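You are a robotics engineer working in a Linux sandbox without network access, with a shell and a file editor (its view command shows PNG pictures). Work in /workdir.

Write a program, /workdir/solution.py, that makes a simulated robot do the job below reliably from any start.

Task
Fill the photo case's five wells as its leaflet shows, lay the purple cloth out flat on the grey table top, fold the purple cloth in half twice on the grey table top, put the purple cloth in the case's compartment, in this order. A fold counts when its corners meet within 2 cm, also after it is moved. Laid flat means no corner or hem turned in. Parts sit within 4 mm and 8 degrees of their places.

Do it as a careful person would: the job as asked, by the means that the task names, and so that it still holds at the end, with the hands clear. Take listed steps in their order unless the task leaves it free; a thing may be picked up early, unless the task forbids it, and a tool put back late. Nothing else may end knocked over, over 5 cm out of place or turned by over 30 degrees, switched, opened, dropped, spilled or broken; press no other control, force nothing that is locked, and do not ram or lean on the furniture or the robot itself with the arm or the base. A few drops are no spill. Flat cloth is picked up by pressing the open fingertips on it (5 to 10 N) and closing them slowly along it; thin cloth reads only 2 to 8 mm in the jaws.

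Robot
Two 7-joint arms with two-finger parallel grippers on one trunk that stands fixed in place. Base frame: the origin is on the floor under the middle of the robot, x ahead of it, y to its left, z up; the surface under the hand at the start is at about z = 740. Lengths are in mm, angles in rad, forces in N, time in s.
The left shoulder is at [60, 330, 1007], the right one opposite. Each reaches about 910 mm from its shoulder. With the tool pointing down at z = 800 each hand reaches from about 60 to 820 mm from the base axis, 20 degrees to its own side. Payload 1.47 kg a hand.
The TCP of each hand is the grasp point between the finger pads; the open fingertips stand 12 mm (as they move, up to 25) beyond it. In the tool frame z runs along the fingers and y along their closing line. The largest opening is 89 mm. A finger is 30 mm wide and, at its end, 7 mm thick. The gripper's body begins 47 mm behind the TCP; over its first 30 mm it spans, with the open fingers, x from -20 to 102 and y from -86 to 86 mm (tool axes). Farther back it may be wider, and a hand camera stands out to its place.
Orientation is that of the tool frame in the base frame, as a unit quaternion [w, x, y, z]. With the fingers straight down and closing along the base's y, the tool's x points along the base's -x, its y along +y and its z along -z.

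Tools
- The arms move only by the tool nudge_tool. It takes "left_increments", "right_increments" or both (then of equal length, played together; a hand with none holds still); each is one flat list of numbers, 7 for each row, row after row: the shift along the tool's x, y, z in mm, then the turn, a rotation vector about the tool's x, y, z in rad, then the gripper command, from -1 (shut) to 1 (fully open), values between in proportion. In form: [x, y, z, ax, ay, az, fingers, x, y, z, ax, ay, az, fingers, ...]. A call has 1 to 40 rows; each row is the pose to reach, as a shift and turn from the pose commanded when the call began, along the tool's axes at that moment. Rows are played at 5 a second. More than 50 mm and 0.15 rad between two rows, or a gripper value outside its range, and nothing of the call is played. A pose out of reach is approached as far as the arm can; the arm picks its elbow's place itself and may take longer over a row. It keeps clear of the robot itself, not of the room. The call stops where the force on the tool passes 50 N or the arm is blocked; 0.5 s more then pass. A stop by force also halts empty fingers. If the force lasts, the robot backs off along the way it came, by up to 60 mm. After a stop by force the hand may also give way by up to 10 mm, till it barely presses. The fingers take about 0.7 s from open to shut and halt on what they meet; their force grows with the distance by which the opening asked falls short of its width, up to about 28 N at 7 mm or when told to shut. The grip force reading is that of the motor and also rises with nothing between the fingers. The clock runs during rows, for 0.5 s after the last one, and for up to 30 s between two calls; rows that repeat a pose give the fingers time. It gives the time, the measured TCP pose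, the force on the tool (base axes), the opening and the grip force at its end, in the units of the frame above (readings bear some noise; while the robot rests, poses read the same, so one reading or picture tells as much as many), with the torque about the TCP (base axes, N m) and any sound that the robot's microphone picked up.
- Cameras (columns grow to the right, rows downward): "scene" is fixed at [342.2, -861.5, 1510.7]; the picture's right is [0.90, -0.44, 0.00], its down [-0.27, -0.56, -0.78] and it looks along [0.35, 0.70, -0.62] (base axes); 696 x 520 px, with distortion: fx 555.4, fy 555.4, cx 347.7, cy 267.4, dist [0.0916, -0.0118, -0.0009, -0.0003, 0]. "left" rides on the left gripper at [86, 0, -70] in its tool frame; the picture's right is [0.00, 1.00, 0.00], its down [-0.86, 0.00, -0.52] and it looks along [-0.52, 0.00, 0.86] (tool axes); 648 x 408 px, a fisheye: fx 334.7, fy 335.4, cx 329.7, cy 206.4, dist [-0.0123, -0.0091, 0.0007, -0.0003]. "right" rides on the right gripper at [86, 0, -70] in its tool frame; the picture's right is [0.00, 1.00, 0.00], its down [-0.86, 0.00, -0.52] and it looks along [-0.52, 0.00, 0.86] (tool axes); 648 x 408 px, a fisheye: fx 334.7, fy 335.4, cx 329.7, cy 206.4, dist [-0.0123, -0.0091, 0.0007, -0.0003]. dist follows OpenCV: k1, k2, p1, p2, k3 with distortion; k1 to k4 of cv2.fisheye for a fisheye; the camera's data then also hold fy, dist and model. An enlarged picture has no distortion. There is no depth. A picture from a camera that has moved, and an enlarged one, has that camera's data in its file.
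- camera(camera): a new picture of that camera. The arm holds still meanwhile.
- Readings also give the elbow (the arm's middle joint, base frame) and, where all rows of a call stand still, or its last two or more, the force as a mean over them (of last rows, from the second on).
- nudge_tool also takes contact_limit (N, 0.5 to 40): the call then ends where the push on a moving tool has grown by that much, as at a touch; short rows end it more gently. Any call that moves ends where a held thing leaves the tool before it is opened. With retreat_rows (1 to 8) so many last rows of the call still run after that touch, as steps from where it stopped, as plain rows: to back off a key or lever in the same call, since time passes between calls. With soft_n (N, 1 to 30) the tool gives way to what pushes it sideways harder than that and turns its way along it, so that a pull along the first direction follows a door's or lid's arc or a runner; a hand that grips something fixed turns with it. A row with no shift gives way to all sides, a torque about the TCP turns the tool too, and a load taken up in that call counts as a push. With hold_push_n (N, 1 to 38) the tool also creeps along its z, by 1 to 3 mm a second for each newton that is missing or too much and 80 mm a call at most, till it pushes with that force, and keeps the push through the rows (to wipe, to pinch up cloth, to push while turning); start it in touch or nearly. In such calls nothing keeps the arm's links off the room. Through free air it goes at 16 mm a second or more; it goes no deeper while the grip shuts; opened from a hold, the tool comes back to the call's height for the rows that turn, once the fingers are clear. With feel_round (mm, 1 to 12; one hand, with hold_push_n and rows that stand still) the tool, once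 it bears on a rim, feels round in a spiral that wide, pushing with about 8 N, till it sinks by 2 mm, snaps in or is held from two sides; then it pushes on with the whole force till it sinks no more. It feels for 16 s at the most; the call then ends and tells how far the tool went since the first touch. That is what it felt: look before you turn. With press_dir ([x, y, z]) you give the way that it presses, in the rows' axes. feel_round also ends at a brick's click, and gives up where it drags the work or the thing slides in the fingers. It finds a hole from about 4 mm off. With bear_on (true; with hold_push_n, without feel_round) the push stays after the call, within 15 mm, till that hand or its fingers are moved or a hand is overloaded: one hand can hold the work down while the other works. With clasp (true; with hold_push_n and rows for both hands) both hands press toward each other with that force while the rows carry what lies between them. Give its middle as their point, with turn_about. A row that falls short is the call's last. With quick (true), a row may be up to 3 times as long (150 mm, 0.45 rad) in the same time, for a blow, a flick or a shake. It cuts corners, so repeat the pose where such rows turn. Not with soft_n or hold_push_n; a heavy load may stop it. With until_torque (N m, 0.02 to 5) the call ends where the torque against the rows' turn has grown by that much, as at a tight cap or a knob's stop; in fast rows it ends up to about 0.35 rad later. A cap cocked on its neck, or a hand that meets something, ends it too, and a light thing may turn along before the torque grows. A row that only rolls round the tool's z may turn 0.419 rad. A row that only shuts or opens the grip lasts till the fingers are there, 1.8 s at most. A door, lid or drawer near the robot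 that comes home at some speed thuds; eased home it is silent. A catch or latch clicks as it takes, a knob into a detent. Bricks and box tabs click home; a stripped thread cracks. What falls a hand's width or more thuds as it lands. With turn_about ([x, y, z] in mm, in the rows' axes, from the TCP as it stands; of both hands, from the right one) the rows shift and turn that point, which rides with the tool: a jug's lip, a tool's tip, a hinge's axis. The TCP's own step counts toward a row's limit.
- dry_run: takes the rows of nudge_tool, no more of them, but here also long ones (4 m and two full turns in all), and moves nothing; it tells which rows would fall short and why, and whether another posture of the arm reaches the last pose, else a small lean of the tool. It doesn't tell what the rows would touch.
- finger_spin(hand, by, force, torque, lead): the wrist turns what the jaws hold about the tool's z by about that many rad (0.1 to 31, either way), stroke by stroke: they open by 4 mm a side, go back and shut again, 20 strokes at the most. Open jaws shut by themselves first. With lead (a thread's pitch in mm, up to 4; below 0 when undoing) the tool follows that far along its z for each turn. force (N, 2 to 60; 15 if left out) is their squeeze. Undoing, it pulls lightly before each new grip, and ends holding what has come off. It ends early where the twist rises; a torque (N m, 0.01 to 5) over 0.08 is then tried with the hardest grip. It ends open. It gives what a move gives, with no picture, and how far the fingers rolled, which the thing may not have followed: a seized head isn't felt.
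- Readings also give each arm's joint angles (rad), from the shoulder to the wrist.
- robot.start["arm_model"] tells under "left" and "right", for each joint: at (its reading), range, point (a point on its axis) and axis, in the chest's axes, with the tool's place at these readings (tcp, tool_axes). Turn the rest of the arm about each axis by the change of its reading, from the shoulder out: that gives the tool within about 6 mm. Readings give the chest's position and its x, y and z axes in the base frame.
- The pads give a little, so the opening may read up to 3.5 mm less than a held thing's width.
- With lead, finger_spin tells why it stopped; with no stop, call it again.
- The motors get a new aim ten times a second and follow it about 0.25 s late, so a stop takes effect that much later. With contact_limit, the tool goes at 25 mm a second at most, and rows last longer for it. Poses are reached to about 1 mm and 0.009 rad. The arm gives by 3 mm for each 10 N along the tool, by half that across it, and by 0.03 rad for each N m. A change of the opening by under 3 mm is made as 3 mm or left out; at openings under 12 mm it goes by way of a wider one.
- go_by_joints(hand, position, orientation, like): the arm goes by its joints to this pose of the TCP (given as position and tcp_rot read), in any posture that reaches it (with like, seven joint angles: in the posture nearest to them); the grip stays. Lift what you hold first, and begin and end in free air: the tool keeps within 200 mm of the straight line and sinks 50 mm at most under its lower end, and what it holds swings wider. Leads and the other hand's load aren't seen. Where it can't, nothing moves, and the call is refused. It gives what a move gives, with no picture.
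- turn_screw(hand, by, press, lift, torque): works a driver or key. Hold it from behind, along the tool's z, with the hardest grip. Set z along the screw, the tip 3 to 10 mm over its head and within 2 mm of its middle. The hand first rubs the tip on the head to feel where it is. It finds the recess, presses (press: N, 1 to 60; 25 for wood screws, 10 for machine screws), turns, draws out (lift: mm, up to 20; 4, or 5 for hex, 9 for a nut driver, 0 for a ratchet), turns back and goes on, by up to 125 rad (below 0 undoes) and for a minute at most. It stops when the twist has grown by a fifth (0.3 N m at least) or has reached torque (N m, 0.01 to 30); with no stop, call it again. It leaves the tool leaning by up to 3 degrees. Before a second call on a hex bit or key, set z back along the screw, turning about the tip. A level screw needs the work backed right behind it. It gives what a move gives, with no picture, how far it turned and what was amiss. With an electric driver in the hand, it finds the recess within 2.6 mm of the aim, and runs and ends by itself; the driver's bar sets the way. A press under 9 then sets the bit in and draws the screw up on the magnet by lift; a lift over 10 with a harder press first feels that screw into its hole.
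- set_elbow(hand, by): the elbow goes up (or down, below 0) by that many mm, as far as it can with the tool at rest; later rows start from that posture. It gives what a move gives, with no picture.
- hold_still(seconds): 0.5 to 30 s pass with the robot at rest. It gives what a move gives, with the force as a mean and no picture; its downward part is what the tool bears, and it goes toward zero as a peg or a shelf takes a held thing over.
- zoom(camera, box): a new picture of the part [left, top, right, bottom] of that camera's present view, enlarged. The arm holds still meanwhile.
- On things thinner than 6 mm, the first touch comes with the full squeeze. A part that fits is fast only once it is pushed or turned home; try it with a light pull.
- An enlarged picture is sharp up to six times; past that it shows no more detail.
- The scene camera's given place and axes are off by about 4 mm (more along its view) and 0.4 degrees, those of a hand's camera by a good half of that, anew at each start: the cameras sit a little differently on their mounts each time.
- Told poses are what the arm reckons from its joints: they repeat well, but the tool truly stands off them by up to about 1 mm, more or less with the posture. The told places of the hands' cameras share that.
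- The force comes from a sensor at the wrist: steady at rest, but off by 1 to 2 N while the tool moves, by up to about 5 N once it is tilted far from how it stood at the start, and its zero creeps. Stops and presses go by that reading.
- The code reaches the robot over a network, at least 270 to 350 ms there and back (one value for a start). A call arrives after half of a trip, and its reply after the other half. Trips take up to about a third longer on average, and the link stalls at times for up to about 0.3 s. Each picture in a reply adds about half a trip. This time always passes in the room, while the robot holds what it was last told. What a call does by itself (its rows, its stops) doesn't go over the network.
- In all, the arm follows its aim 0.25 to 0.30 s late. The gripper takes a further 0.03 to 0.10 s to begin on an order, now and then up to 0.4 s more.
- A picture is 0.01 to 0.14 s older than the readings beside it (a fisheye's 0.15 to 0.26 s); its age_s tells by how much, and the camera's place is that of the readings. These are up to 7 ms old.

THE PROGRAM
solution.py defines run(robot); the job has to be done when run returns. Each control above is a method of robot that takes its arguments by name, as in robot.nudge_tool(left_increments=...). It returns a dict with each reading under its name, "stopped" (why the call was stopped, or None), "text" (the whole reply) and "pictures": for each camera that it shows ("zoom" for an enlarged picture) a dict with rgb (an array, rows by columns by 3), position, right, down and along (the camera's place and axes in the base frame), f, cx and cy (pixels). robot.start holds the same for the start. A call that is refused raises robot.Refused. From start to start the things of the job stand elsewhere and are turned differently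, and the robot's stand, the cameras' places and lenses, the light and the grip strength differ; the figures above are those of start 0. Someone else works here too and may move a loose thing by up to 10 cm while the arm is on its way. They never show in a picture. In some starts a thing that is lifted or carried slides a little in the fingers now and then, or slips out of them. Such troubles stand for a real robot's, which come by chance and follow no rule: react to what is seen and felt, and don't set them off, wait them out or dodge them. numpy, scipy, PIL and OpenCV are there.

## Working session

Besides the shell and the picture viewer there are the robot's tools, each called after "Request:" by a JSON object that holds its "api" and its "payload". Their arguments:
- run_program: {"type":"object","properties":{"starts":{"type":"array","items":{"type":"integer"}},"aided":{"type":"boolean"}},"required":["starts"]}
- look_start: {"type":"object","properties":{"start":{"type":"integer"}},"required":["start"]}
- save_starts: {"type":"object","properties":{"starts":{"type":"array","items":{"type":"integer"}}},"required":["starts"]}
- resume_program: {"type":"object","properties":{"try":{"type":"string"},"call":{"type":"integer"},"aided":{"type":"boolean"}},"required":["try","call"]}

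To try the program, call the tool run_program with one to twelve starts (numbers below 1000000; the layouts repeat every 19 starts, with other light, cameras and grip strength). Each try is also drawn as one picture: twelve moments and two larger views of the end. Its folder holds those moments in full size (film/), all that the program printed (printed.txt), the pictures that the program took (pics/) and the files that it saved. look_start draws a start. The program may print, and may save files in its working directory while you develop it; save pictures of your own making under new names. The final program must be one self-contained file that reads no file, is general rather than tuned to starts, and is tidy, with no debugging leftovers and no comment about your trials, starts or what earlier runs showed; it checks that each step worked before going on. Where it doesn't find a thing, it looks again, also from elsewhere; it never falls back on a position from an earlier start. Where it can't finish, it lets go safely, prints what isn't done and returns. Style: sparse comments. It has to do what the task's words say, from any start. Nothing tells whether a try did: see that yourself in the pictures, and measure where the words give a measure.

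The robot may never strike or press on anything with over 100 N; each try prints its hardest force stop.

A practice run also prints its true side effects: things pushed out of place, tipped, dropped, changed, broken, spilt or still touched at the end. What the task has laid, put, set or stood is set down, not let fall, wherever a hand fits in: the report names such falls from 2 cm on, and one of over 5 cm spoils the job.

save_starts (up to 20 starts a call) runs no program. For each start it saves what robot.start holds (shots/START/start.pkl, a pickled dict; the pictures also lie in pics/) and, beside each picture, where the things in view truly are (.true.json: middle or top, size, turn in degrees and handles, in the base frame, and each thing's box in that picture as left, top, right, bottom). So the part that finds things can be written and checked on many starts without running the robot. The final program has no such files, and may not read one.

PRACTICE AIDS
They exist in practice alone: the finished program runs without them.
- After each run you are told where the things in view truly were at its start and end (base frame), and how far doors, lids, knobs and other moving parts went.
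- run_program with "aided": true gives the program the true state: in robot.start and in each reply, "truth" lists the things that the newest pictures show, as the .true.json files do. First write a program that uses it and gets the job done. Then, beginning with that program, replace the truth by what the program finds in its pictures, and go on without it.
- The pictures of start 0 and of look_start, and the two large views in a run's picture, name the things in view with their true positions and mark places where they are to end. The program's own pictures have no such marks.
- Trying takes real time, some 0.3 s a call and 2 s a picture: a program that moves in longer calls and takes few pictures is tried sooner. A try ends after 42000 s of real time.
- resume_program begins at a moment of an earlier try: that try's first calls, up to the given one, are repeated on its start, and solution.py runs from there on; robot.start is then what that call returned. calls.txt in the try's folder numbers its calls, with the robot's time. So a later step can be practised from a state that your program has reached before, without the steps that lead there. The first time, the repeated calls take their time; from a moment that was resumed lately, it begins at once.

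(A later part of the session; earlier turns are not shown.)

```bash
cd /workdir; cat src/parts.py
```

```text
# ---------------------------------------------------------------- filling the wells

CARRY_Z = TABLE_Z + 86


def upright_pitch(axis):
    """The pitch at which the tool holds a part upright, given the part's axis in the tool's axes."""
    return bearing([-axis[2], -axis[0]]) if abs(axis[1]) < 0.7 else 180.0


class Packer:
    def __init__(self, robot, room):
        self.robot, self.room, self.hand = robot, room, robot.right
        self.blocked = []

    # ---- looking

    def inspect(self, kind, guess, reach=30):
        """Fit the part in two close pictures from different sides."""
        robot, hand, views = self.robot, self.hand, []
        ground = CASE_TOP - WELL_DEPTH if norm(guess[:2] - self.room.well(kind)) < 15 else self.room.ground(guess)
        away, first = bearing(guess - hand.shoulder), hand.twist()
        try:
            poses = [hand.vantage(guess, 200, away + yaw) for yaw in (first, first + (70 if first < 180 else -70))]
        except GiveUp:
            return None
        for pose in poses:
            robot.travel(hand, *pose, MAX_OPENING)
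            views.append(robot.zoom(hand, guess, reach + 40))
        part = locate_part(views, kind, guess, reach, ground)
        say("  inspect", kind.name, part.centre, part.tilt, part.score * 100, Spy.me.truth.get(kind.name, {}).get("centre"))
        return part if part.score > (0.4 if kind is PUCK else 0.5) else None

    def find(self, kind, waiting):
        room = self.room
        leads = [room.parts[kind]] if kind in room.parts else []
        for attempt in range(7):
            for lead in leads:
                part = self.inspect(kind, lead.centre)
                if part and all(norm(part.centre - other.centre) > 25 for other in room.parts.values() if other.kind not in waiting):
                    room.parts[kind] = part
                    return part
                room.false_leads.append(lead)
            room.look_for_parts(waiting, attempt)
            leads = room.leads(kind)[:4]
        raise GiveUp(f"the {kind.name} was not found")

    def holds(self, held):
        return self.hand.width > held.girth() - 9

    def seated(self, kind):
        return Part(kind, at(self.room.well(kind), CASE_TOP - WELL_DEPTH + kind.height / 2), UP)

    def in_hand(self, expected):
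        """The held part in the tool's axes as the camera sees it, or None if it is gone."""
        hand = self.hand
        if not self.holds(expected):
            return None
        view = self.robot.zoom(hand, hand.pos + hand.rot @ expected.centre, 48)
        best = None
        for drop, swing in sorted(product((0, 7, 14), (0, -12, 12, -25, 25)), key=lambda slide: slide[0] + abs(slide[1])):
            guess = expected.moved(0, turn([0, 1, 0], swing)).moved(hand.pos - drop * UP, hand.rot)
            part = refine_part([view], guess, (4, 2.5, 1.5, 1), (4, 4, 4, 5, 5))
            best = part if best is None or part.score > best.score else best
            if best.score > 0.6:
                break
        held = best.moved(-hand.rot.T @ hand.pos, hand.rot.T)
        say("  held", held.centre - expected.centre, angle_between(held.axis, expected.axis), held.score * 100)
        return held if held.score > 0.35 else expected

    def unseated(self, kinds):
        """Those of the kinds that are not seen in their wells, neither in two pictures of all wells nor from close by."""
        room, first = self.room, self.hand.twist()
        views = [room.well_view(yaw) for yaw in (first, first + (90 if first < 180 else -90))]

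        def is_home(part, play):
            if part is None or part.score < 0.35:
                return False
            offset = part.centre - self.seated(part.kind).centre
            say("  seated?", part.kind.name, offset, part.tilt, part.score * 100)
            return norm(offset[:2]) < play and abs(offset[2]) < 4 and part.tilt < 2 * play

        fits = [refine_part(views, self.seated(kind), (6, 4, 2.5, 1.5), (20, 20, 20, 0.3, 0.3), WELL_DEPTH + 2) for kind in kinds]
        missing = [fit.kind for fit in fits if not is_home(fit, 5)]
        if missing:
            room.look_for_case()
        room.parts.update({kind: self.seated(kind) for kind in kinds})
        return [kind for kind in missing if not is_home(self.inspect(kind, self.seated(kind).centre, 14), 10)]

    # ---- planning

    def pose_for(self, held, base, yaw, tilt=0):
        """The tool's pose in which the part rests on that point, upright or tilted by so many degrees."""
        rot = tool_axes(yaw)
        rot = turn(np.cross(rot @ held.axis, UP), angle_between(rot @ held.axis, UP) - tilt) @ rot
        return base + UP * held.kind.resting_height(rot @ held.axis) - rot @ held.centre, rot

    def best_pose(self, poses, opening, skip):
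        """Of (cost, position, axes), the reachable one with the best mix of cost, clearance and short turn."""
        hand, other, ranked = self.hand, self.robot.left, []
        other_arm = Posture(other, other.pos, other.rot).balls
        for cost, position, rot in poses:
            if hand.reaches(position, rot) and hand.reaches(position + 85 * UP, rot):
                room = min(self.room.clearance(hand, position + rise * UP, rot, opening, skip) for rise in (0, 25))
                room = min(room, ball_gap(Posture(hand, position + 85 * UP - 60 * rot[:, 2], rot).balls, other_arm) - 60)
                cost += abs(Posture(hand, position, rot).roll - hand.roll) - 2 * min(room, 12) - 10 * min(room, 1.5)
                ranked.append((cost, position, rot, room))
        return min(ranked, key=lambda pose: pose[0], default=None)

    def grips_across(self, part):
        """Poses with their costs; a toppled part is best taken so that it can be stood up in one go."""
        reach, seat = tip_length(2 * part.kind.radius), self.seated(part.kind).foot
        if part.tilt < 12:
            for pitch in (0, -15, -30):
                rots = [tool_axes(yaw, pitch) for yaw in range(0, 360, 15)]
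                tips = part.foot + part.axis * (WELL_DEPTH + 3 - pitch / 4)
                if any(self.hand.reaches(tips - part.foot + seat - reach * rot[:, 2], rot, 0.01) for rot in rots):
                    yield from [(-pitch / 2, tips - reach * rot[:, 2], rot) for rot in rots]
            return
        yaws = range(0, 360, 45) if part.tilt > 168 else bearing(part.axis) + np.array([0, 180])
        heights = (8, 14, 21) if part.tilt > 125 else (21, 26, 31)
        for yaw, pitch, height, depth in product(yaws, range(44, -67, -11), heights, (0, 3, 6, 9)):
            rot = tool_axes(yaw, pitch)
            tips = part.foot + height * part.axis + depth * rot[:, 2]
            cost = np.interp(upright_pitch(rot.T @ part.axis), (-160, -150, -80, -69, -45, 15, 35, 42, 125, 132),
                             (55, 35, 35, 8, 0, 0, 8, 35, 35, 55))
            if tips[2] - 15 * abs(rot[2, 0]) > TABLE_Z - 3:
                yield cost + abs(height - part.kind.height / 2) / 3 - 2.2 * depth, tips - reach * rot[:, 2], rot

    def grips_endwise(self, part):
        for side, pitch, depth in product((90, -90) if abs(part.tilt - 90) < 12 else (), (0, -20, 20), (0, 4, 8)):
            rot = tool_axes(bearing(part.axis) + side, pitch)
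            yield 35 + abs(pitch) / 5 - 2.2 * depth, part.centre + (depth - tip_length(part.kind.height)) * rot[:, 2], rot

    def plan_grasp(self, part):
        plans = []
        for (grips, girth), margin in product(((self.grips_across, 2 * part.kind.radius), (self.grips_endwise, part.kind.height)), (18, 9)):
            poses = [(cost + 20 * sum(norm(position - place) < 8 and norm(rot - axes) < 0.1 for place, axes in self.blocked), position, rot)
                     for cost, position, rot in grips(part)]
            best = self.best_pose(poses, girth + margin, part.kind)
            if best:
                plans.append((*best, girth + margin))
                if best[3] > 2.5:
                    break
        return min(plans, key=lambda plan: plan[0])[1:] if plans else None

    def free_spots(self):
        room, shoulder = self.room, self.hand.shoulder[:2]
        spots = lattice(*FIELD, 25).reshape(-1, 2)
        gaps = [-room.table.gap(spots) - 15] + [thing.gap(spots) for thing in (room.case, room.board, room.heap) if thing]
        gaps += [np.linalg.norm(spots - part.centre[:2], axis=1) - 40 for part in room.parts.values()]
        gaps = np.min(gaps + ([room.leaflet.gap(spots) - 40] if room.leaflet else []), axis=0)
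        reach = np.linalg.norm(spots - shoulder, axis=1)
        good = (gaps > 32) & (reach > 250) & (reach < 670)
        return spots[good][np.argsort((np.abs(reach - 500) / 8 - np.minimum(gaps, 70) + np.maximum(spots[:, 1], 0) / 5)[good])]

    def resting_places(self, held):
        """Free points of the table with a yaw and a tilt: the part's foot down if the grip allows, else its side or its head."""
        def can_be_stood_up(part):
            plan = self.plan_grasp(part)
            return plan and -72 < upright_pitch(plan[1].T @ part.axis) < 36

        for tilt, spot in product((0, 90, 180), at(self.free_spots()[:40], TABLE_Z)):
            for sector in range(0, 360, 90 if tilt == 90 else 360):
                yaws = range(sector, sector + (90 if tilt == 90 else 360), 18)
                pose = self.best_pose([(0, *self.pose_for(held, spot + 6 * UP, yaw, tilt)) for yaw in yaws], held.girth() + 10, held.kind)
                if pose and pose[3] > 4 and (tilt != 90 or can_be_stood_up(held.moved(pose[1] - 6 * UP, pose[2]))):
                    yield spot, bearing(pose[2][:, 1]) - 90, tilt

    # ---- moving

    def pick(self, part):
        """Grip the part and lift it; gives it in the tool's axes, or None."""
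        robot, hand, kind = self.robot, self.hand, part.kind
        plan = self.plan_grasp(part)
        if plan is None:
            raise GiveUp(f"the {kind.name} cannot be gripped where it is")
        position, rot, _, opening = plan
        say("  grasp", position, bearing(rot[:, 1]) - 90, angle_between(rot[:, 2], -UP), plan[2], opening)
        del self.room.parts[kind]
        robot.travel(hand, position + UP * (kind.height - 5), rot, opening)
        touched = not robot.move(hand, position, speed=25, contact_limit=5)
        if norm(hand.pos - position) < 5 and norm(hand.rot - rot) < 0.15:
            if touched:
                robot.move(hand, hand.pos + 1.5 * UP, settle=0)
            seen = refine_part([robot.zoom(hand, part.centre, 48)], part, (3, 1.5, 1), (3, 3, 3, 3, 3))
            say("  at grip", seen.centre - part.centre, seen.score * 100)
            if seen.score > 0.3:
                robot.grip([hand], part.girth(rot[:, 1]) - 10, rows=3, settle=2)
                held = part.moved(-hand.rot.T @ hand.pos, hand.rot.T)
                if abs(hand.width - held.girth()) < 5:
                    robot.move(hand, hand.pos + UP * (CARRY_Z - part.centre[2] + kind.resting_height(part.axis)), speed=150)
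                    return Part(kind, held.centre * [1, 0, 1], held.axis * [1, round(abs(held.axis[1])), 1]) if self.holds(held) else None
                robot.grip([hand], opening)
        self.blocked.append((position, rot))
        robot.move(hand, hand.pos + 70 * UP, speed=150)
        return None

    def let_go(self, held, back):
        self.robot.grip([self.hand], held.girth() + 10, rows=3, settle=2)
        self.robot.move(self.hand, self.hand.pos + back, speed=120, settle=0)

    def set_down(self, held):
        """Put the part on the table, from where it can be gripped better."""
        robot, hand = self.robot, self.hand
        for spot, yaw, tilt in islice(self.resting_places(held), 4):
            position, rot = self.pose_for(held, spot, yaw, tilt)
            say("  stand at", spot, yaw, tilt, angle_between(rot[:, 2], -UP))
            robot.travel(hand, position + 116 * UP, rot, floor=TABLE_Z + 170)
            robot.untangle(hand)
            robot.move(hand, position + 46 * UP, rot, speed=25, contact_limit=8)
            held = self.in_hand(held)
            if held is None:
                return
            position, rot = self.pose_for(held, spot, yaw, tilt)
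            if robot.move(hand, position + 20 * UP, rot):
                robot.move(hand, position - 6 * UP, speed=15, contact_limit=2.5)
            if norm(hand.pos - position) < 12:
                self.room.parts[held.kind] = held.moved(position, rot)
                self.let_go(held, 25 * UP - 60 * hand.rot[:, 2])
                robot.move(hand, hand.pos + 120 * UP, settle=0)
                return
        raise GiveUp(f"there is no room to set the {held.kind.name} down")

    def insert(self, held):
        """Put the held part in its well; False if it was lost on the way."""
        robot, hand, room, kind = self.robot, self.hand, self.room, held.kind
        for _ in range(5):
            seat = self.seated(kind).foot
            pose = self.best_pose([(0, *self.pose_for(held, seat + 10 * UP, yaw)) for yaw in range(0, 360, 15)], 2 * kind.radius + 10, kind)
            if pose is None:
                break
            yaw = bearing(pose[2][:, 1]) - 90
            position, rot = self.pose_for(held, at(seat[:2] + (kind.radius - 4) * heading(yaw), CARRY_Z), yaw)
            robot.travel(hand, position, rot, floor=position[2])
            held = self.in_hand(held)
            if held is None:
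                room.parts[kind] = self.seated(kind)
                return False
            xy = refine_well(robot.zoom(hand, at(seat, CASE_TOP), kind.radius + 18), seat[:2], kind.radius + WELL_PLAY)
            if xy is None:
                room.look_for_case()
                continue
            say("  well", xy - seat[:2])
            room.wells[kind] = room.case.local(xy)
            position, rot = self.pose_for(held, at(xy, seat[2]), yaw)
            robot.move(hand, position + (WELL_DEPTH + 12) * UP, rot, speed=120)
            robot.move(hand, position - 4 * UP, rot, speed=15, contact_limit=3)
            say("  depth", hand.pos[2] - position[2])
            if self.holds(held) and WELL_DEPTH - 4 < hand.pos[2] - position[2] < WELL_DEPTH + 3:
                robot.grip([hand], hand.opening, settle=3, hold_push_n=6, feel_round=3)
            if not self.holds(held) or hand.pos[2] - position[2] < 6:
                self.let_go(held, 60 * UP)
                return True
            robot.move(hand, hand.pos + 40 * UP, speed=100)
        self.set_down(held)
        return False

    def pack(self, kind, waiting):
        for _ in range(24):
            held = self.pick(self.find(kind, waiting))
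            if held and not -35 < upright_pitch(held.axis) < 15:
                self.set_down(held)
            elif held and self.insert(held):
                return
        raise GiveUp(f"the {kind.name} could not be put in its well")

    def fill(self, waiting):
        for _ in range(10):
            if not waiting:
                return
            kind, *later = waiting
            self.pack(kind, waiting)
            waiting = self.unseated([other for other in KINDS if other not in later]) + later
        raise GiveUp("the parts do not stay in their wells")

    def make_room(self):
        """Slide the case aside a little if the cloth would not fit between it and the table's left edge."""
        robot, hand, room, case = self.robot, self.hand, self.room, self.room.case

        def spare(box):
            return room.table.corners()[:, 1].max() - box.corners()[:, 1].max() - CLOTH_SIDE

        places = [Box(case.centre - [0, shift], case.yaw + swing, *CASE_SIZE) for shift in (10, 25, 40) for swing in range(-20, 21, 5)]
        places = [box for box in places if all(thing.gap(box.outline()).min() > 10 for thing in room.furniture()[1:])]
        pose = self.best_pose([(0, at(case.point([along, 106 * side]), CASE_FLOOR + 5 + tip_length(0)), tool_axes(case.yaw + flip))
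                               for along, side, flip in product((-20, 10), (1, -1), (0, 180))], 36, None)
        if spare(case) > 18 or not places or pose is None or pose[3] < 2:
            return
        goal, (_, position, rot, _) = max(places, key=spare), pose
        say("  make room", spare(case), spare(goal), goal.centre, goal.yaw)
        robot.travel(hand, position + 30 * UP, rot, 36)
        if robot.move(hand, position, speed=25, contact_limit=5):
            robot.grip([hand], 0, rows=4, settle=2)
            robot.move(hand, at(goal.point(case.local(position)), position[2]), turn(UP, goal.yaw - case.yaw) @ rot, speed=20, contact_limit=20)
            robot.grip([hand], 36, rows=2)
        robot.move(hand, hand.pos + 70 * UP, speed=150)
        room.look_for_case()
```

View /workdir/runs/080_start258/film.png

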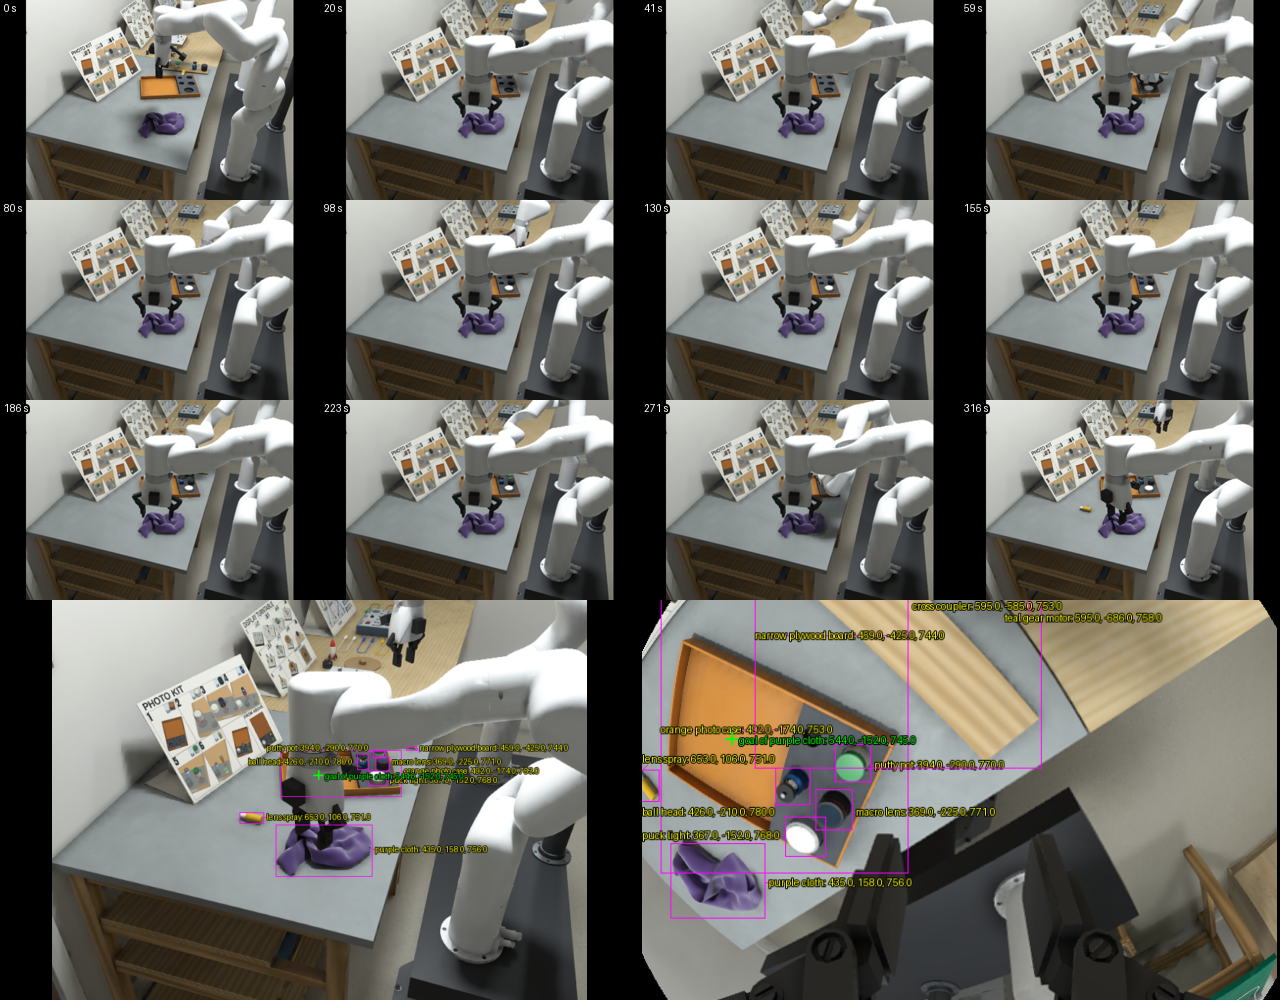

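```bash
cd /workdir; cp -r src v/src_080 2>/dev/null; cat runs/080_start258/printed.txt; tail -70 runs/080_start258/calls.txt; ls runs/080_start258/pics | tail -30
```

```text
Stopped: there is no room to set the lens spray down. Not done: fill the wells, lay the cloth flat, fold the cloth, fold the cloth again, put the cloth in the compartment.
86 159.0 s nudge_tool
87 159.4 s zoom
88 162.5 s nudge_tool
89 162.8 s zoom
90 165.1 s nudge_tool
91 165.5 s zoom
92 168.6 s nudge_tool
93 168.9 s zoom
94 171.2 s nudge_tool
95 173.7 s nudge_tool
96 174.2 s zoom
97 176.9 s nudge_tool
98 178.6 s nudge_tool
99 180.6 s nudge_tool
100 180.9 s zoom
101 181.5 s zoom
102 183.2 s nudge_tool
103 186.3 s nudge_tool
104 188.4 s nudge_tool
105 189.9 s nudge_tool
106 191.8 s nudge_tool
107 192.1 s zoom
108 195.6 s nudge_tool
109 196.0 s zoom
110 198.6 s nudge_tool
111 199.1 s camera
112 202.3 s nudge_tool
113 202.7 s zoom
114 205.7 s nudge_tool
115 206.1 s zoom
116 208.2 s nudge_tool
117 208.5 s zoom
118 211.6 s nudge_tool
119 211.9 s zoom
120 219.1 s nudge_tool
121 222.7 s nudge_tool
122 223.0 s zoom
123 230.3 s nudge_tool
124 232.0 s nudge_tool
125 238.8 s nudge_tool
126 242.7 s nudge_tool
127 243.0 s zoom
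128 244.5 s nudge_tool
129 246.3 s nudge_tool
130 249.0 s nudge_tool
131 253.0 s nudge_tool
132 253.4 s zoom
133 254.9 s nudge_tool
134 256.6 s nudge_tool
135 260.8 s nudge_tool
136 264.3 s nudge_tool
137 270.6 s nudge_tool
138 272.7 s nudge_tool
139 276.8 s nudge_tool
140 277.1 s zoom
141 278.6 s nudge_tool
142 280.1 s nudge_tool
143 283.5 s nudge_tool
144 287.3 s nudge_tool
145 287.7 s zoom
146 289.2 s nudge_tool
147 290.9 s nudge_tool
148 292.7 s nudge_tool
149 295.2 s nudge_tool
150 304.1 s nudge_tool
151 307.4 s nudge_tool
152 309.0 s nudge_tool
153 310.7 s nudge_tool
154 311.1 s camera
155 315.5 s nudge_tool
124_zoom.json
124_zoom.png
125_zoom.json
125_zoom.png
132_zoom.json
132_zoom.png
134_zoom.json
134_zoom.png
137_right.json
137_right.png
139_zoom.json
139_zoom.png
141_zoom.json
141_zoom.png
143_zoom.json
143_zoom.png
146_zoom.json
146_zoom.png
149_zoom.json
149_zoom.png
156_zoom.json
156_zoom.png
162_zoom.json
162_zoom.png
172_zoom.json
172_zoom.png
178_zoom.json
178_zoom.png
188_right.json
188_right.png
```

```bash
cd /workdir; wc -l src/*.py; cat src/parts.py
```

```text
   257 src/base.py
   632 src/cloth.py
   192 src/clothplan.py
   153 src/clothsee.py
   114 src/main.py
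   253 src/motion.py
   300 src/parts.py
   206 src/partsee.py
   145 src/room.py
   217 src/roomsee.py
  2469 total


# ---------------------------------------------------------------- filling the wells

CARRY_Z = TABLE_Z + 86


def upright_pitch(axis):
    """The pitch at which the tool holds a part upright, given the part's axis in the tool's axes."""
    return bearing([-axis[2], -axis[0]]) if abs(axis[1]) < 0.7 else 180.0


class Packer:
    def __init__(self, robot, room):
        self.robot, self.room, self.hand = robot, room, robot.right
        self.blocked = []

    # ---- looking

    def inspect(self, kind, guess, reach=30):
        """Fit the part in two close pictures from different sides."""
        robot, hand, views = self.robot, self.hand, []
        ground = CASE_TOP - WELL_DEPTH if norm(guess[:2] - self.room.well(kind)) < 15 else self.room.ground(guess)
        away, first = bearing(guess - hand.shoulder), hand.twist()
        try:
            poses = [hand.vantage(guess, 200, away + yaw) for yaw in (first, first + (70 if first < 180 else -70))]
        except GiveUp:
            return None
        for pose in poses:
            robot.travel(hand, *pose, MAX_OPENING)
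            views.append(robot.zoom(hand, guess, reach + 40))
        part = locate_part(views, kind, guess, reach, ground)
        say("  inspect", kind.name, part.centre, part.tilt, part.score * 100, Spy.me.truth.get(kind.name, {}).get("centre"))
        return part if part.score > (0.4 if kind is PUCK else 0.5) else None

    def find(self, kind, waiting):
        room = self.room
        leads = [room.parts[kind]] if kind in room.parts else []
        for attempt in range(7):
            for lead in leads:
                part = self.inspect(kind, lead.centre)
                if part and all(norm(part.centre - other.centre) > 25 for other in room.parts.values() if other.kind not in waiting):
                    room.parts[kind] = part
                    return part
                room.false_leads.append(lead)
            room.look_for_parts(waiting, attempt)
            leads = room.leads(kind)[:4]
        raise GiveUp(f"the {kind.name} was not found")

    def holds(self, held):
        return self.hand.width > held.girth() - 9

    def seated(self, kind):
        return Part(kind, at(self.room.well(kind), CASE_TOP - WELL_DEPTH + kind.height / 2), UP)

    def in_hand(self, expected):
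        """The held part in the tool's axes as the camera sees it, or None if it is gone."""
        hand = self.hand
        if not self.holds(expected):
            return None
        view = self.robot.zoom(hand, hand.pos + hand.rot @ expected.centre, 48)
        best = None
        for drop, swing in sorted(product((0, 7, 14), (0, -12, 12, -25, 25)), key=lambda slide: slide[0] + abs(slide[1])):
            guess = expected.moved(0, turn([0, 1, 0], swing)).moved(hand.pos - drop * UP, hand.rot)
            part = refine_part([view], guess, (4, 2.5, 1.5, 1), (4, 4, 4, 5, 5))
            best = part if best is None or part.score > best.score else best
            if best.score > 0.6:
                break
        held = best.moved(-hand.rot.T @ hand.pos, hand.rot.T)
        say("  held", held.centre - expected.centre, angle_between(held.axis, expected.axis), held.score * 100)
        return held if held.score > 0.35 else expected

    def unseated(self, kinds):
        """Those of the kinds that are not seen in their wells, neither in two pictures of all wells nor from close by."""
        room, first = self.room, self.hand.twist()
        views = [room.well_view(yaw) for yaw in (first, first + (90 if first < 180 else -90))]

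        def is_home(part, play):
            if part is None or part.score < 0.35:
                return False
            offset = part.centre - self.seated(part.kind).centre
            say("  seated?", part.kind.name, offset, part.tilt, part.score * 100)
            return norm(offset[:2]) < play and abs(offset[2]) < 4 and part.tilt < 2 * play

        fits = [refine_part(views, self.seated(kind), (6, 4, 2.5, 1.5), (20, 20, 20, 0.3, 0.3), WELL_DEPTH + 2) for kind in kinds]
        missing = [fit.kind for fit in fits if not is_home(fit, 5)]
        if missing:
            room.look_for_case()
        room.parts.update({kind: self.seated(kind) for kind in kinds})
        return [kind for kind in missing if not is_home(self.inspect(kind, self.seated(kind).centre, 14), 10)]

    # ---- planning

    def pose_for(self, held, base, yaw, tilt=0):
        """The tool's pose in which the part rests on that point, upright or tilted by so many degrees."""
        rot = tool_axes(yaw)
        rot = turn(np.cross(rot @ held.axis, UP), angle_between(rot @ held.axis, UP) - tilt) @ rot
        return base + UP * held.kind.resting_height(rot @ held.axis) - rot @ held.centre, rot

    def best_pose(self, poses, opening, skip):
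        """Of (cost, position, axes), the reachable one with the best mix of cost, clearance and short turn."""
        hand, other, ranked = self.hand, self.robot.left, []
        other_arm = Posture(other, other.pos, other.rot).balls
        for cost, position, rot in poses:
            if hand.reaches(position, rot) and hand.reaches(position + 85 * UP, rot):
                room = min(self.room.clearance(hand, position + rise * UP, rot, opening, skip) for rise in (0, 25))
                room = min(room, ball_gap(Posture(hand, position + 85 * UP - 60 * rot[:, 2], rot).balls, other_arm) - 60)
                cost += abs(Posture(hand, position, rot).roll - hand.roll) - 2 * min(room, 12) - 10 * min(room, 1.5)
                ranked.append((cost, position, rot, room))
        return min(ranked, key=lambda pose: pose[0], default=None)

    def grips_across(self, part):
        """Poses with their costs; a toppled part is best taken so that it can be stood up in one go."""
        reach, seat = tip_length(2 * part.kind.radius), self.seated(part.kind).foot
        if part.tilt < 12:
            for pitch in (0, -15, -30):
                rots = [tool_axes(yaw, pitch) for yaw in range(0, 360, 15)]
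                tips = part.foot + part.axis * (WELL_DEPTH + 3 - pitch / 4)
                if any(self.hand.reaches(tips - part.foot + seat - reach * rot[:, 2], rot, 0.01) for rot in rots):
                    yield from [(-pitch / 2, tips - reach * rot[:, 2], rot) for rot in rots]
            return
        yaws = range(0, 360, 45) if part.tilt > 168 else bearing(part.axis) + np.array([0, 180])
        heights = (8, 14, 21) if part.tilt > 125 else (21, 26, 31)
        for yaw, pitch, height, depth in product(yaws, range(44, -67, -11), heights, (0, 3, 6, 9)):
            rot = tool_axes(yaw, pitch)
            tips = part.foot + height * part.axis + depth * rot[:, 2]
            cost = np.interp(upright_pitch(rot.T @ part.axis), (-160, -150, -80, -69, -45, 15, 35, 42, 125, 132),
                             (55, 35, 35, 8, 0, 0, 8, 35, 35, 55))
            if tips[2] - 15 * abs(rot[2, 0]) > TABLE_Z - 3:
                yield cost + abs(height - part.kind.height / 2) / 3 - 2.2 * depth, tips - reach * rot[:, 2], rot

    def grips_endwise(self, part):
        for side, pitch, depth in product((90, -90) if abs(part.tilt - 90) < 12 else (), (0, -20, 20), (0, 4, 8)):
            rot = tool_axes(bearing(part.axis) + side, pitch)
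            yield 35 + abs(pitch) / 5 - 2.2 * depth, part.centre + (depth - tip_length(part.kind.height)) * rot[:, 2], rot

    def plan_grasp(self, part):
        plans = []
        for (grips, girth), margin in product(((self.grips_across, 2 * part.kind.radius), (self.grips_endwise, part.kind.height)), (18, 9)):
            poses = [(cost + 20 * sum(norm(position - place) < 8 and norm(rot - axes) < 0.1 for place, axes in self.blocked), position, rot)
                     for cost, position, rot in grips(part)]
            best = self.best_pose(poses, girth + margin, part.kind)
            if best:
                plans.append((*best, girth + margin))
                if best[3] > 2.5:
                    break
        return min(plans, key=lambda plan: plan[0])[1:] if plans else None

    def free_spots(self):
        room, shoulder = self.room, self.hand.shoulder[:2]
        spots = lattice(*FIELD, 25).reshape(-1, 2)
        gaps = [-room.table.gap(spots) - 15] + [thing.gap(spots) for thing in (room.case, room.board, room.heap) if thing]
        gaps += [np.linalg.norm(spots - part.centre[:2], axis=1) - 40 for part in room.parts.values()]
        gaps = np.min(gaps + ([room.leaflet.gap(spots) - 40] if room.leaflet else []), axis=0)
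        reach = np.linalg.norm(spots - shoulder, axis=1)
        good = (gaps > 32) & (reach > 250) & (reach < 670)
        return spots[good][np.argsort((np.abs(reach - 500) / 8 - np.minimum(gaps, 70) + np.maximum(spots[:, 1], 0) / 5)[good])]

    def resting_places(self, held):
        """Free points of the table with a yaw and a tilt: the part's foot down if the grip allows, else its side or its head."""
        def can_be_stood_up(part):
            plan = self.plan_grasp(part)
            return plan and -72 < upright_pitch(plan[1].T @ part.axis) < 36

        for tilt, spot in product((0, 90, 180), at(self.free_spots()[:40], TABLE_Z)):
            for sector in range(0, 360, 90 if tilt == 90 else 360):
                yaws = range(sector, sector + (90 if tilt == 90 else 360), 18)
                pose = self.best_pose([(0, *self.pose_for(held, spot + 6 * UP, yaw, tilt)) for yaw in yaws], held.girth() + 10, held.kind)
                if pose and pose[3] > 4 and (tilt != 90 or can_be_stood_up(held.moved(pose[1] - 6 * UP, pose[2]))):
                    yield spot, bearing(pose[2][:, 1]) - 90, tilt

    # ---- moving

    def pick(self, part):
        """Grip the part and lift it; gives it in the tool's axes, or None."""
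        robot, hand, kind = self.robot, self.hand, part.kind
        plan = self.plan_grasp(part)
        if plan is None:
            raise GiveUp(f"the {kind.name} cannot be gripped where it is")
        position, rot, _, opening = plan
        say("  grasp", position, bearing(rot[:, 1]) - 90, angle_between(rot[:, 2], -UP), plan[2], opening)
        del self.room.parts[kind]
        robot.travel(hand, position + UP * (kind.height - 5), rot, opening)
        touched = not robot.move(hand, position, speed=25, contact_limit=5)
        if norm(hand.pos - position) < 5 and norm(hand.rot - rot) < 0.15:
            if touched:
                robot.move(hand, hand.pos + 1.5 * UP, settle=0)
            seen = refine_part([robot.zoom(hand, part.centre, 48)], part, (3, 1.5, 1), (3, 3, 3, 3, 3))
            say("  at grip", seen.centre - part.centre, seen.score * 100)
            if seen.score > 0.3:
                robot.grip([hand], part.girth(rot[:, 1]) - 10, rows=3, settle=2)
                held = part.moved(-hand.rot.T @ hand.pos, hand.rot.T)
                if abs(hand.width - held.girth()) < 5:
                    robot.move(hand, hand.pos + UP * (CARRY_Z - part.centre[2] + kind.resting_height(part.axis)), speed=150)
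                    return Part(kind, held.centre * [1, 0, 1], held.axis * [1, round(abs(held.axis[1])), 1]) if self.holds(held) else None
                robot.grip([hand], opening)
        self.blocked.append((position, rot))
        robot.move(hand, hand.pos + 70 * UP, speed=150)
        return None

    def let_go(self, held, back):
        self.robot.grip([self.hand], held.girth() + 10, rows=3, settle=2)
        self.robot.move(self.hand, self.hand.pos + back, speed=120, settle=0)

    def set_down(self, held):
        """Put the part on the table, from where it can be gripped better."""
        robot, hand = self.robot, self.hand
        for spot, yaw, tilt in islice(self.resting_places(held), 4):
            position, rot = self.pose_for(held, spot, yaw, tilt)
            say("  stand at", spot, yaw, tilt, angle_between(rot[:, 2], -UP))
            robot.travel(hand, position + 116 * UP, rot, floor=TABLE_Z + 170)
            robot.untangle(hand)
            robot.move(hand, position + 46 * UP, rot, speed=25, contact_limit=8)
            held = self.in_hand(held)
            if held is None:
                return
            position, rot = self.pose_for(held, spot, yaw, tilt)
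            if robot.move(hand, position + 20 * UP, rot):
                robot.move(hand, position - 6 * UP, speed=15, contact_limit=2.5)
            if norm(hand.pos - position) < 12:
                self.room.parts[held.kind] = held.moved(position, rot)
                self.let_go(held, 25 * UP - 60 * hand.rot[:, 2])
                robot.move(hand, hand.pos + 120 * UP, settle=0)
                return
        raise GiveUp(f"there is no room to set the {held.kind.name} down")

    def insert(self, held):
        """Put the held part in its well; False if it was lost on the way."""
        robot, hand, room, kind = self.robot, self.hand, self.room, held.kind
        for _ in range(5):
            seat = self.seated(kind).foot
            pose = self.best_pose([(0, *self.pose_for(held, seat + 10 * UP, yaw)) for yaw in range(0, 360, 15)], 2 * kind.radius + 10, kind)
            if pose is None:
                break
            yaw = bearing(pose[2][:, 1]) - 90
            position, rot = self.pose_for(held, at(seat[:2] + (kind.radius - 4) * heading(yaw), CARRY_Z), yaw)
            robot.travel(hand, position, rot, floor=position[2])
            held = self.in_hand(held)
            if held is None:
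                room.parts[kind] = self.seated(kind)
                return False
            xy = refine_well(robot.zoom(hand, at(seat, CASE_TOP), kind.radius + 18), seat[:2], kind.radius + WELL_PLAY)
            if xy is None:
                room.look_for_case()
                continue
            say("  well", xy - seat[:2])
            room.wells[kind] = room.case.local(xy)
            position, rot = self.pose_for(held, at(xy, seat[2]), yaw)
            robot.move(hand, position + (WELL_DEPTH + 12) * UP, rot, speed=120)
            robot.move(hand, position - 4 * UP, rot, speed=15, contact_limit=3)
            say("  depth", hand.pos[2] - position[2])
            if self.holds(held) and WELL_DEPTH - 4 < hand.pos[2] - position[2] < WELL_DEPTH + 3:
                robot.grip([hand], hand.opening, settle=3, hold_push_n=6, feel_round=3)
            if not self.holds(held) or hand.pos[2] - position[2] < 6:
                self.let_go(held, 60 * UP)
                return True
            robot.move(hand, hand.pos + 40 * UP, speed=100)
        self.set_down(held)
        return False

    def pack(self, kind, waiting):
        for _ in range(24):
            held = self.pick(self.find(kind, waiting))
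            if held and not -35 < upright_pitch(held.axis) < 15:
                self.set_down(held)
            elif held and self.insert(held):
                return
        raise GiveUp(f"the {kind.name} could not be put in its well")

    def fill(self, waiting):
        for _ in range(10):
            if not waiting:
                return
            kind, *later = waiting
            self.pack(kind, waiting)
            waiting = self.unseated([other for other in KINDS if other not in later]) + later
        raise GiveUp("the parts do not stay in their wells")

    def make_room(self):
        """Slide the case aside a little if the cloth would not fit between it and the table's left edge."""
        robot, hand, room, case = self.robot, self.hand, self.room, self.room.case

        def spare(box):
            return room.table.corners()[:, 1].max() - box.corners()[:, 1].max() - CLOTH_SIDE

        places = [Box(case.centre - [0, shift], case.yaw + swing, *CASE_SIZE) for shift in (10, 25, 40) for swing in range(-20, 21, 5)]
        places = [box for box in places if all(thing.gap(box.outline()).min() > 10 for thing in room.furniture()[1:])]
        pose = self.best_pose([(0, at(case.point([along, 106 * side]), CASE_FLOOR + 5 + tip_length(0)), tool_axes(case.yaw + flip))
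                               for along, side, flip in product((-20, 10), (1, -1), (0, 180))], 36, None)
        if spare(case) > 18 or not places or pose is None or pose[3] < 2:
            return
        goal, (_, position, rot, _) = max(places, key=spare), pose
        say("  make room", spare(case), spare(goal), goal.centre, goal.yaw)
        robot.travel(hand, position + 30 * UP, rot, 36)
        if robot.move(hand, position, speed=25, contact_limit=5):
            robot.grip([hand], 0, rows=4, settle=2)
            robot.move(hand, at(goal.point(case.local(position)), position[2]), turn(UP, goal.yaw - case.yaw) @ rot, speed=20, contact_limit=20)
            robot.grip([hand], 36, rows=2)
        robot.move(hand, hand.pos + 70 * UP, speed=150)
        room.look_for_case()
```

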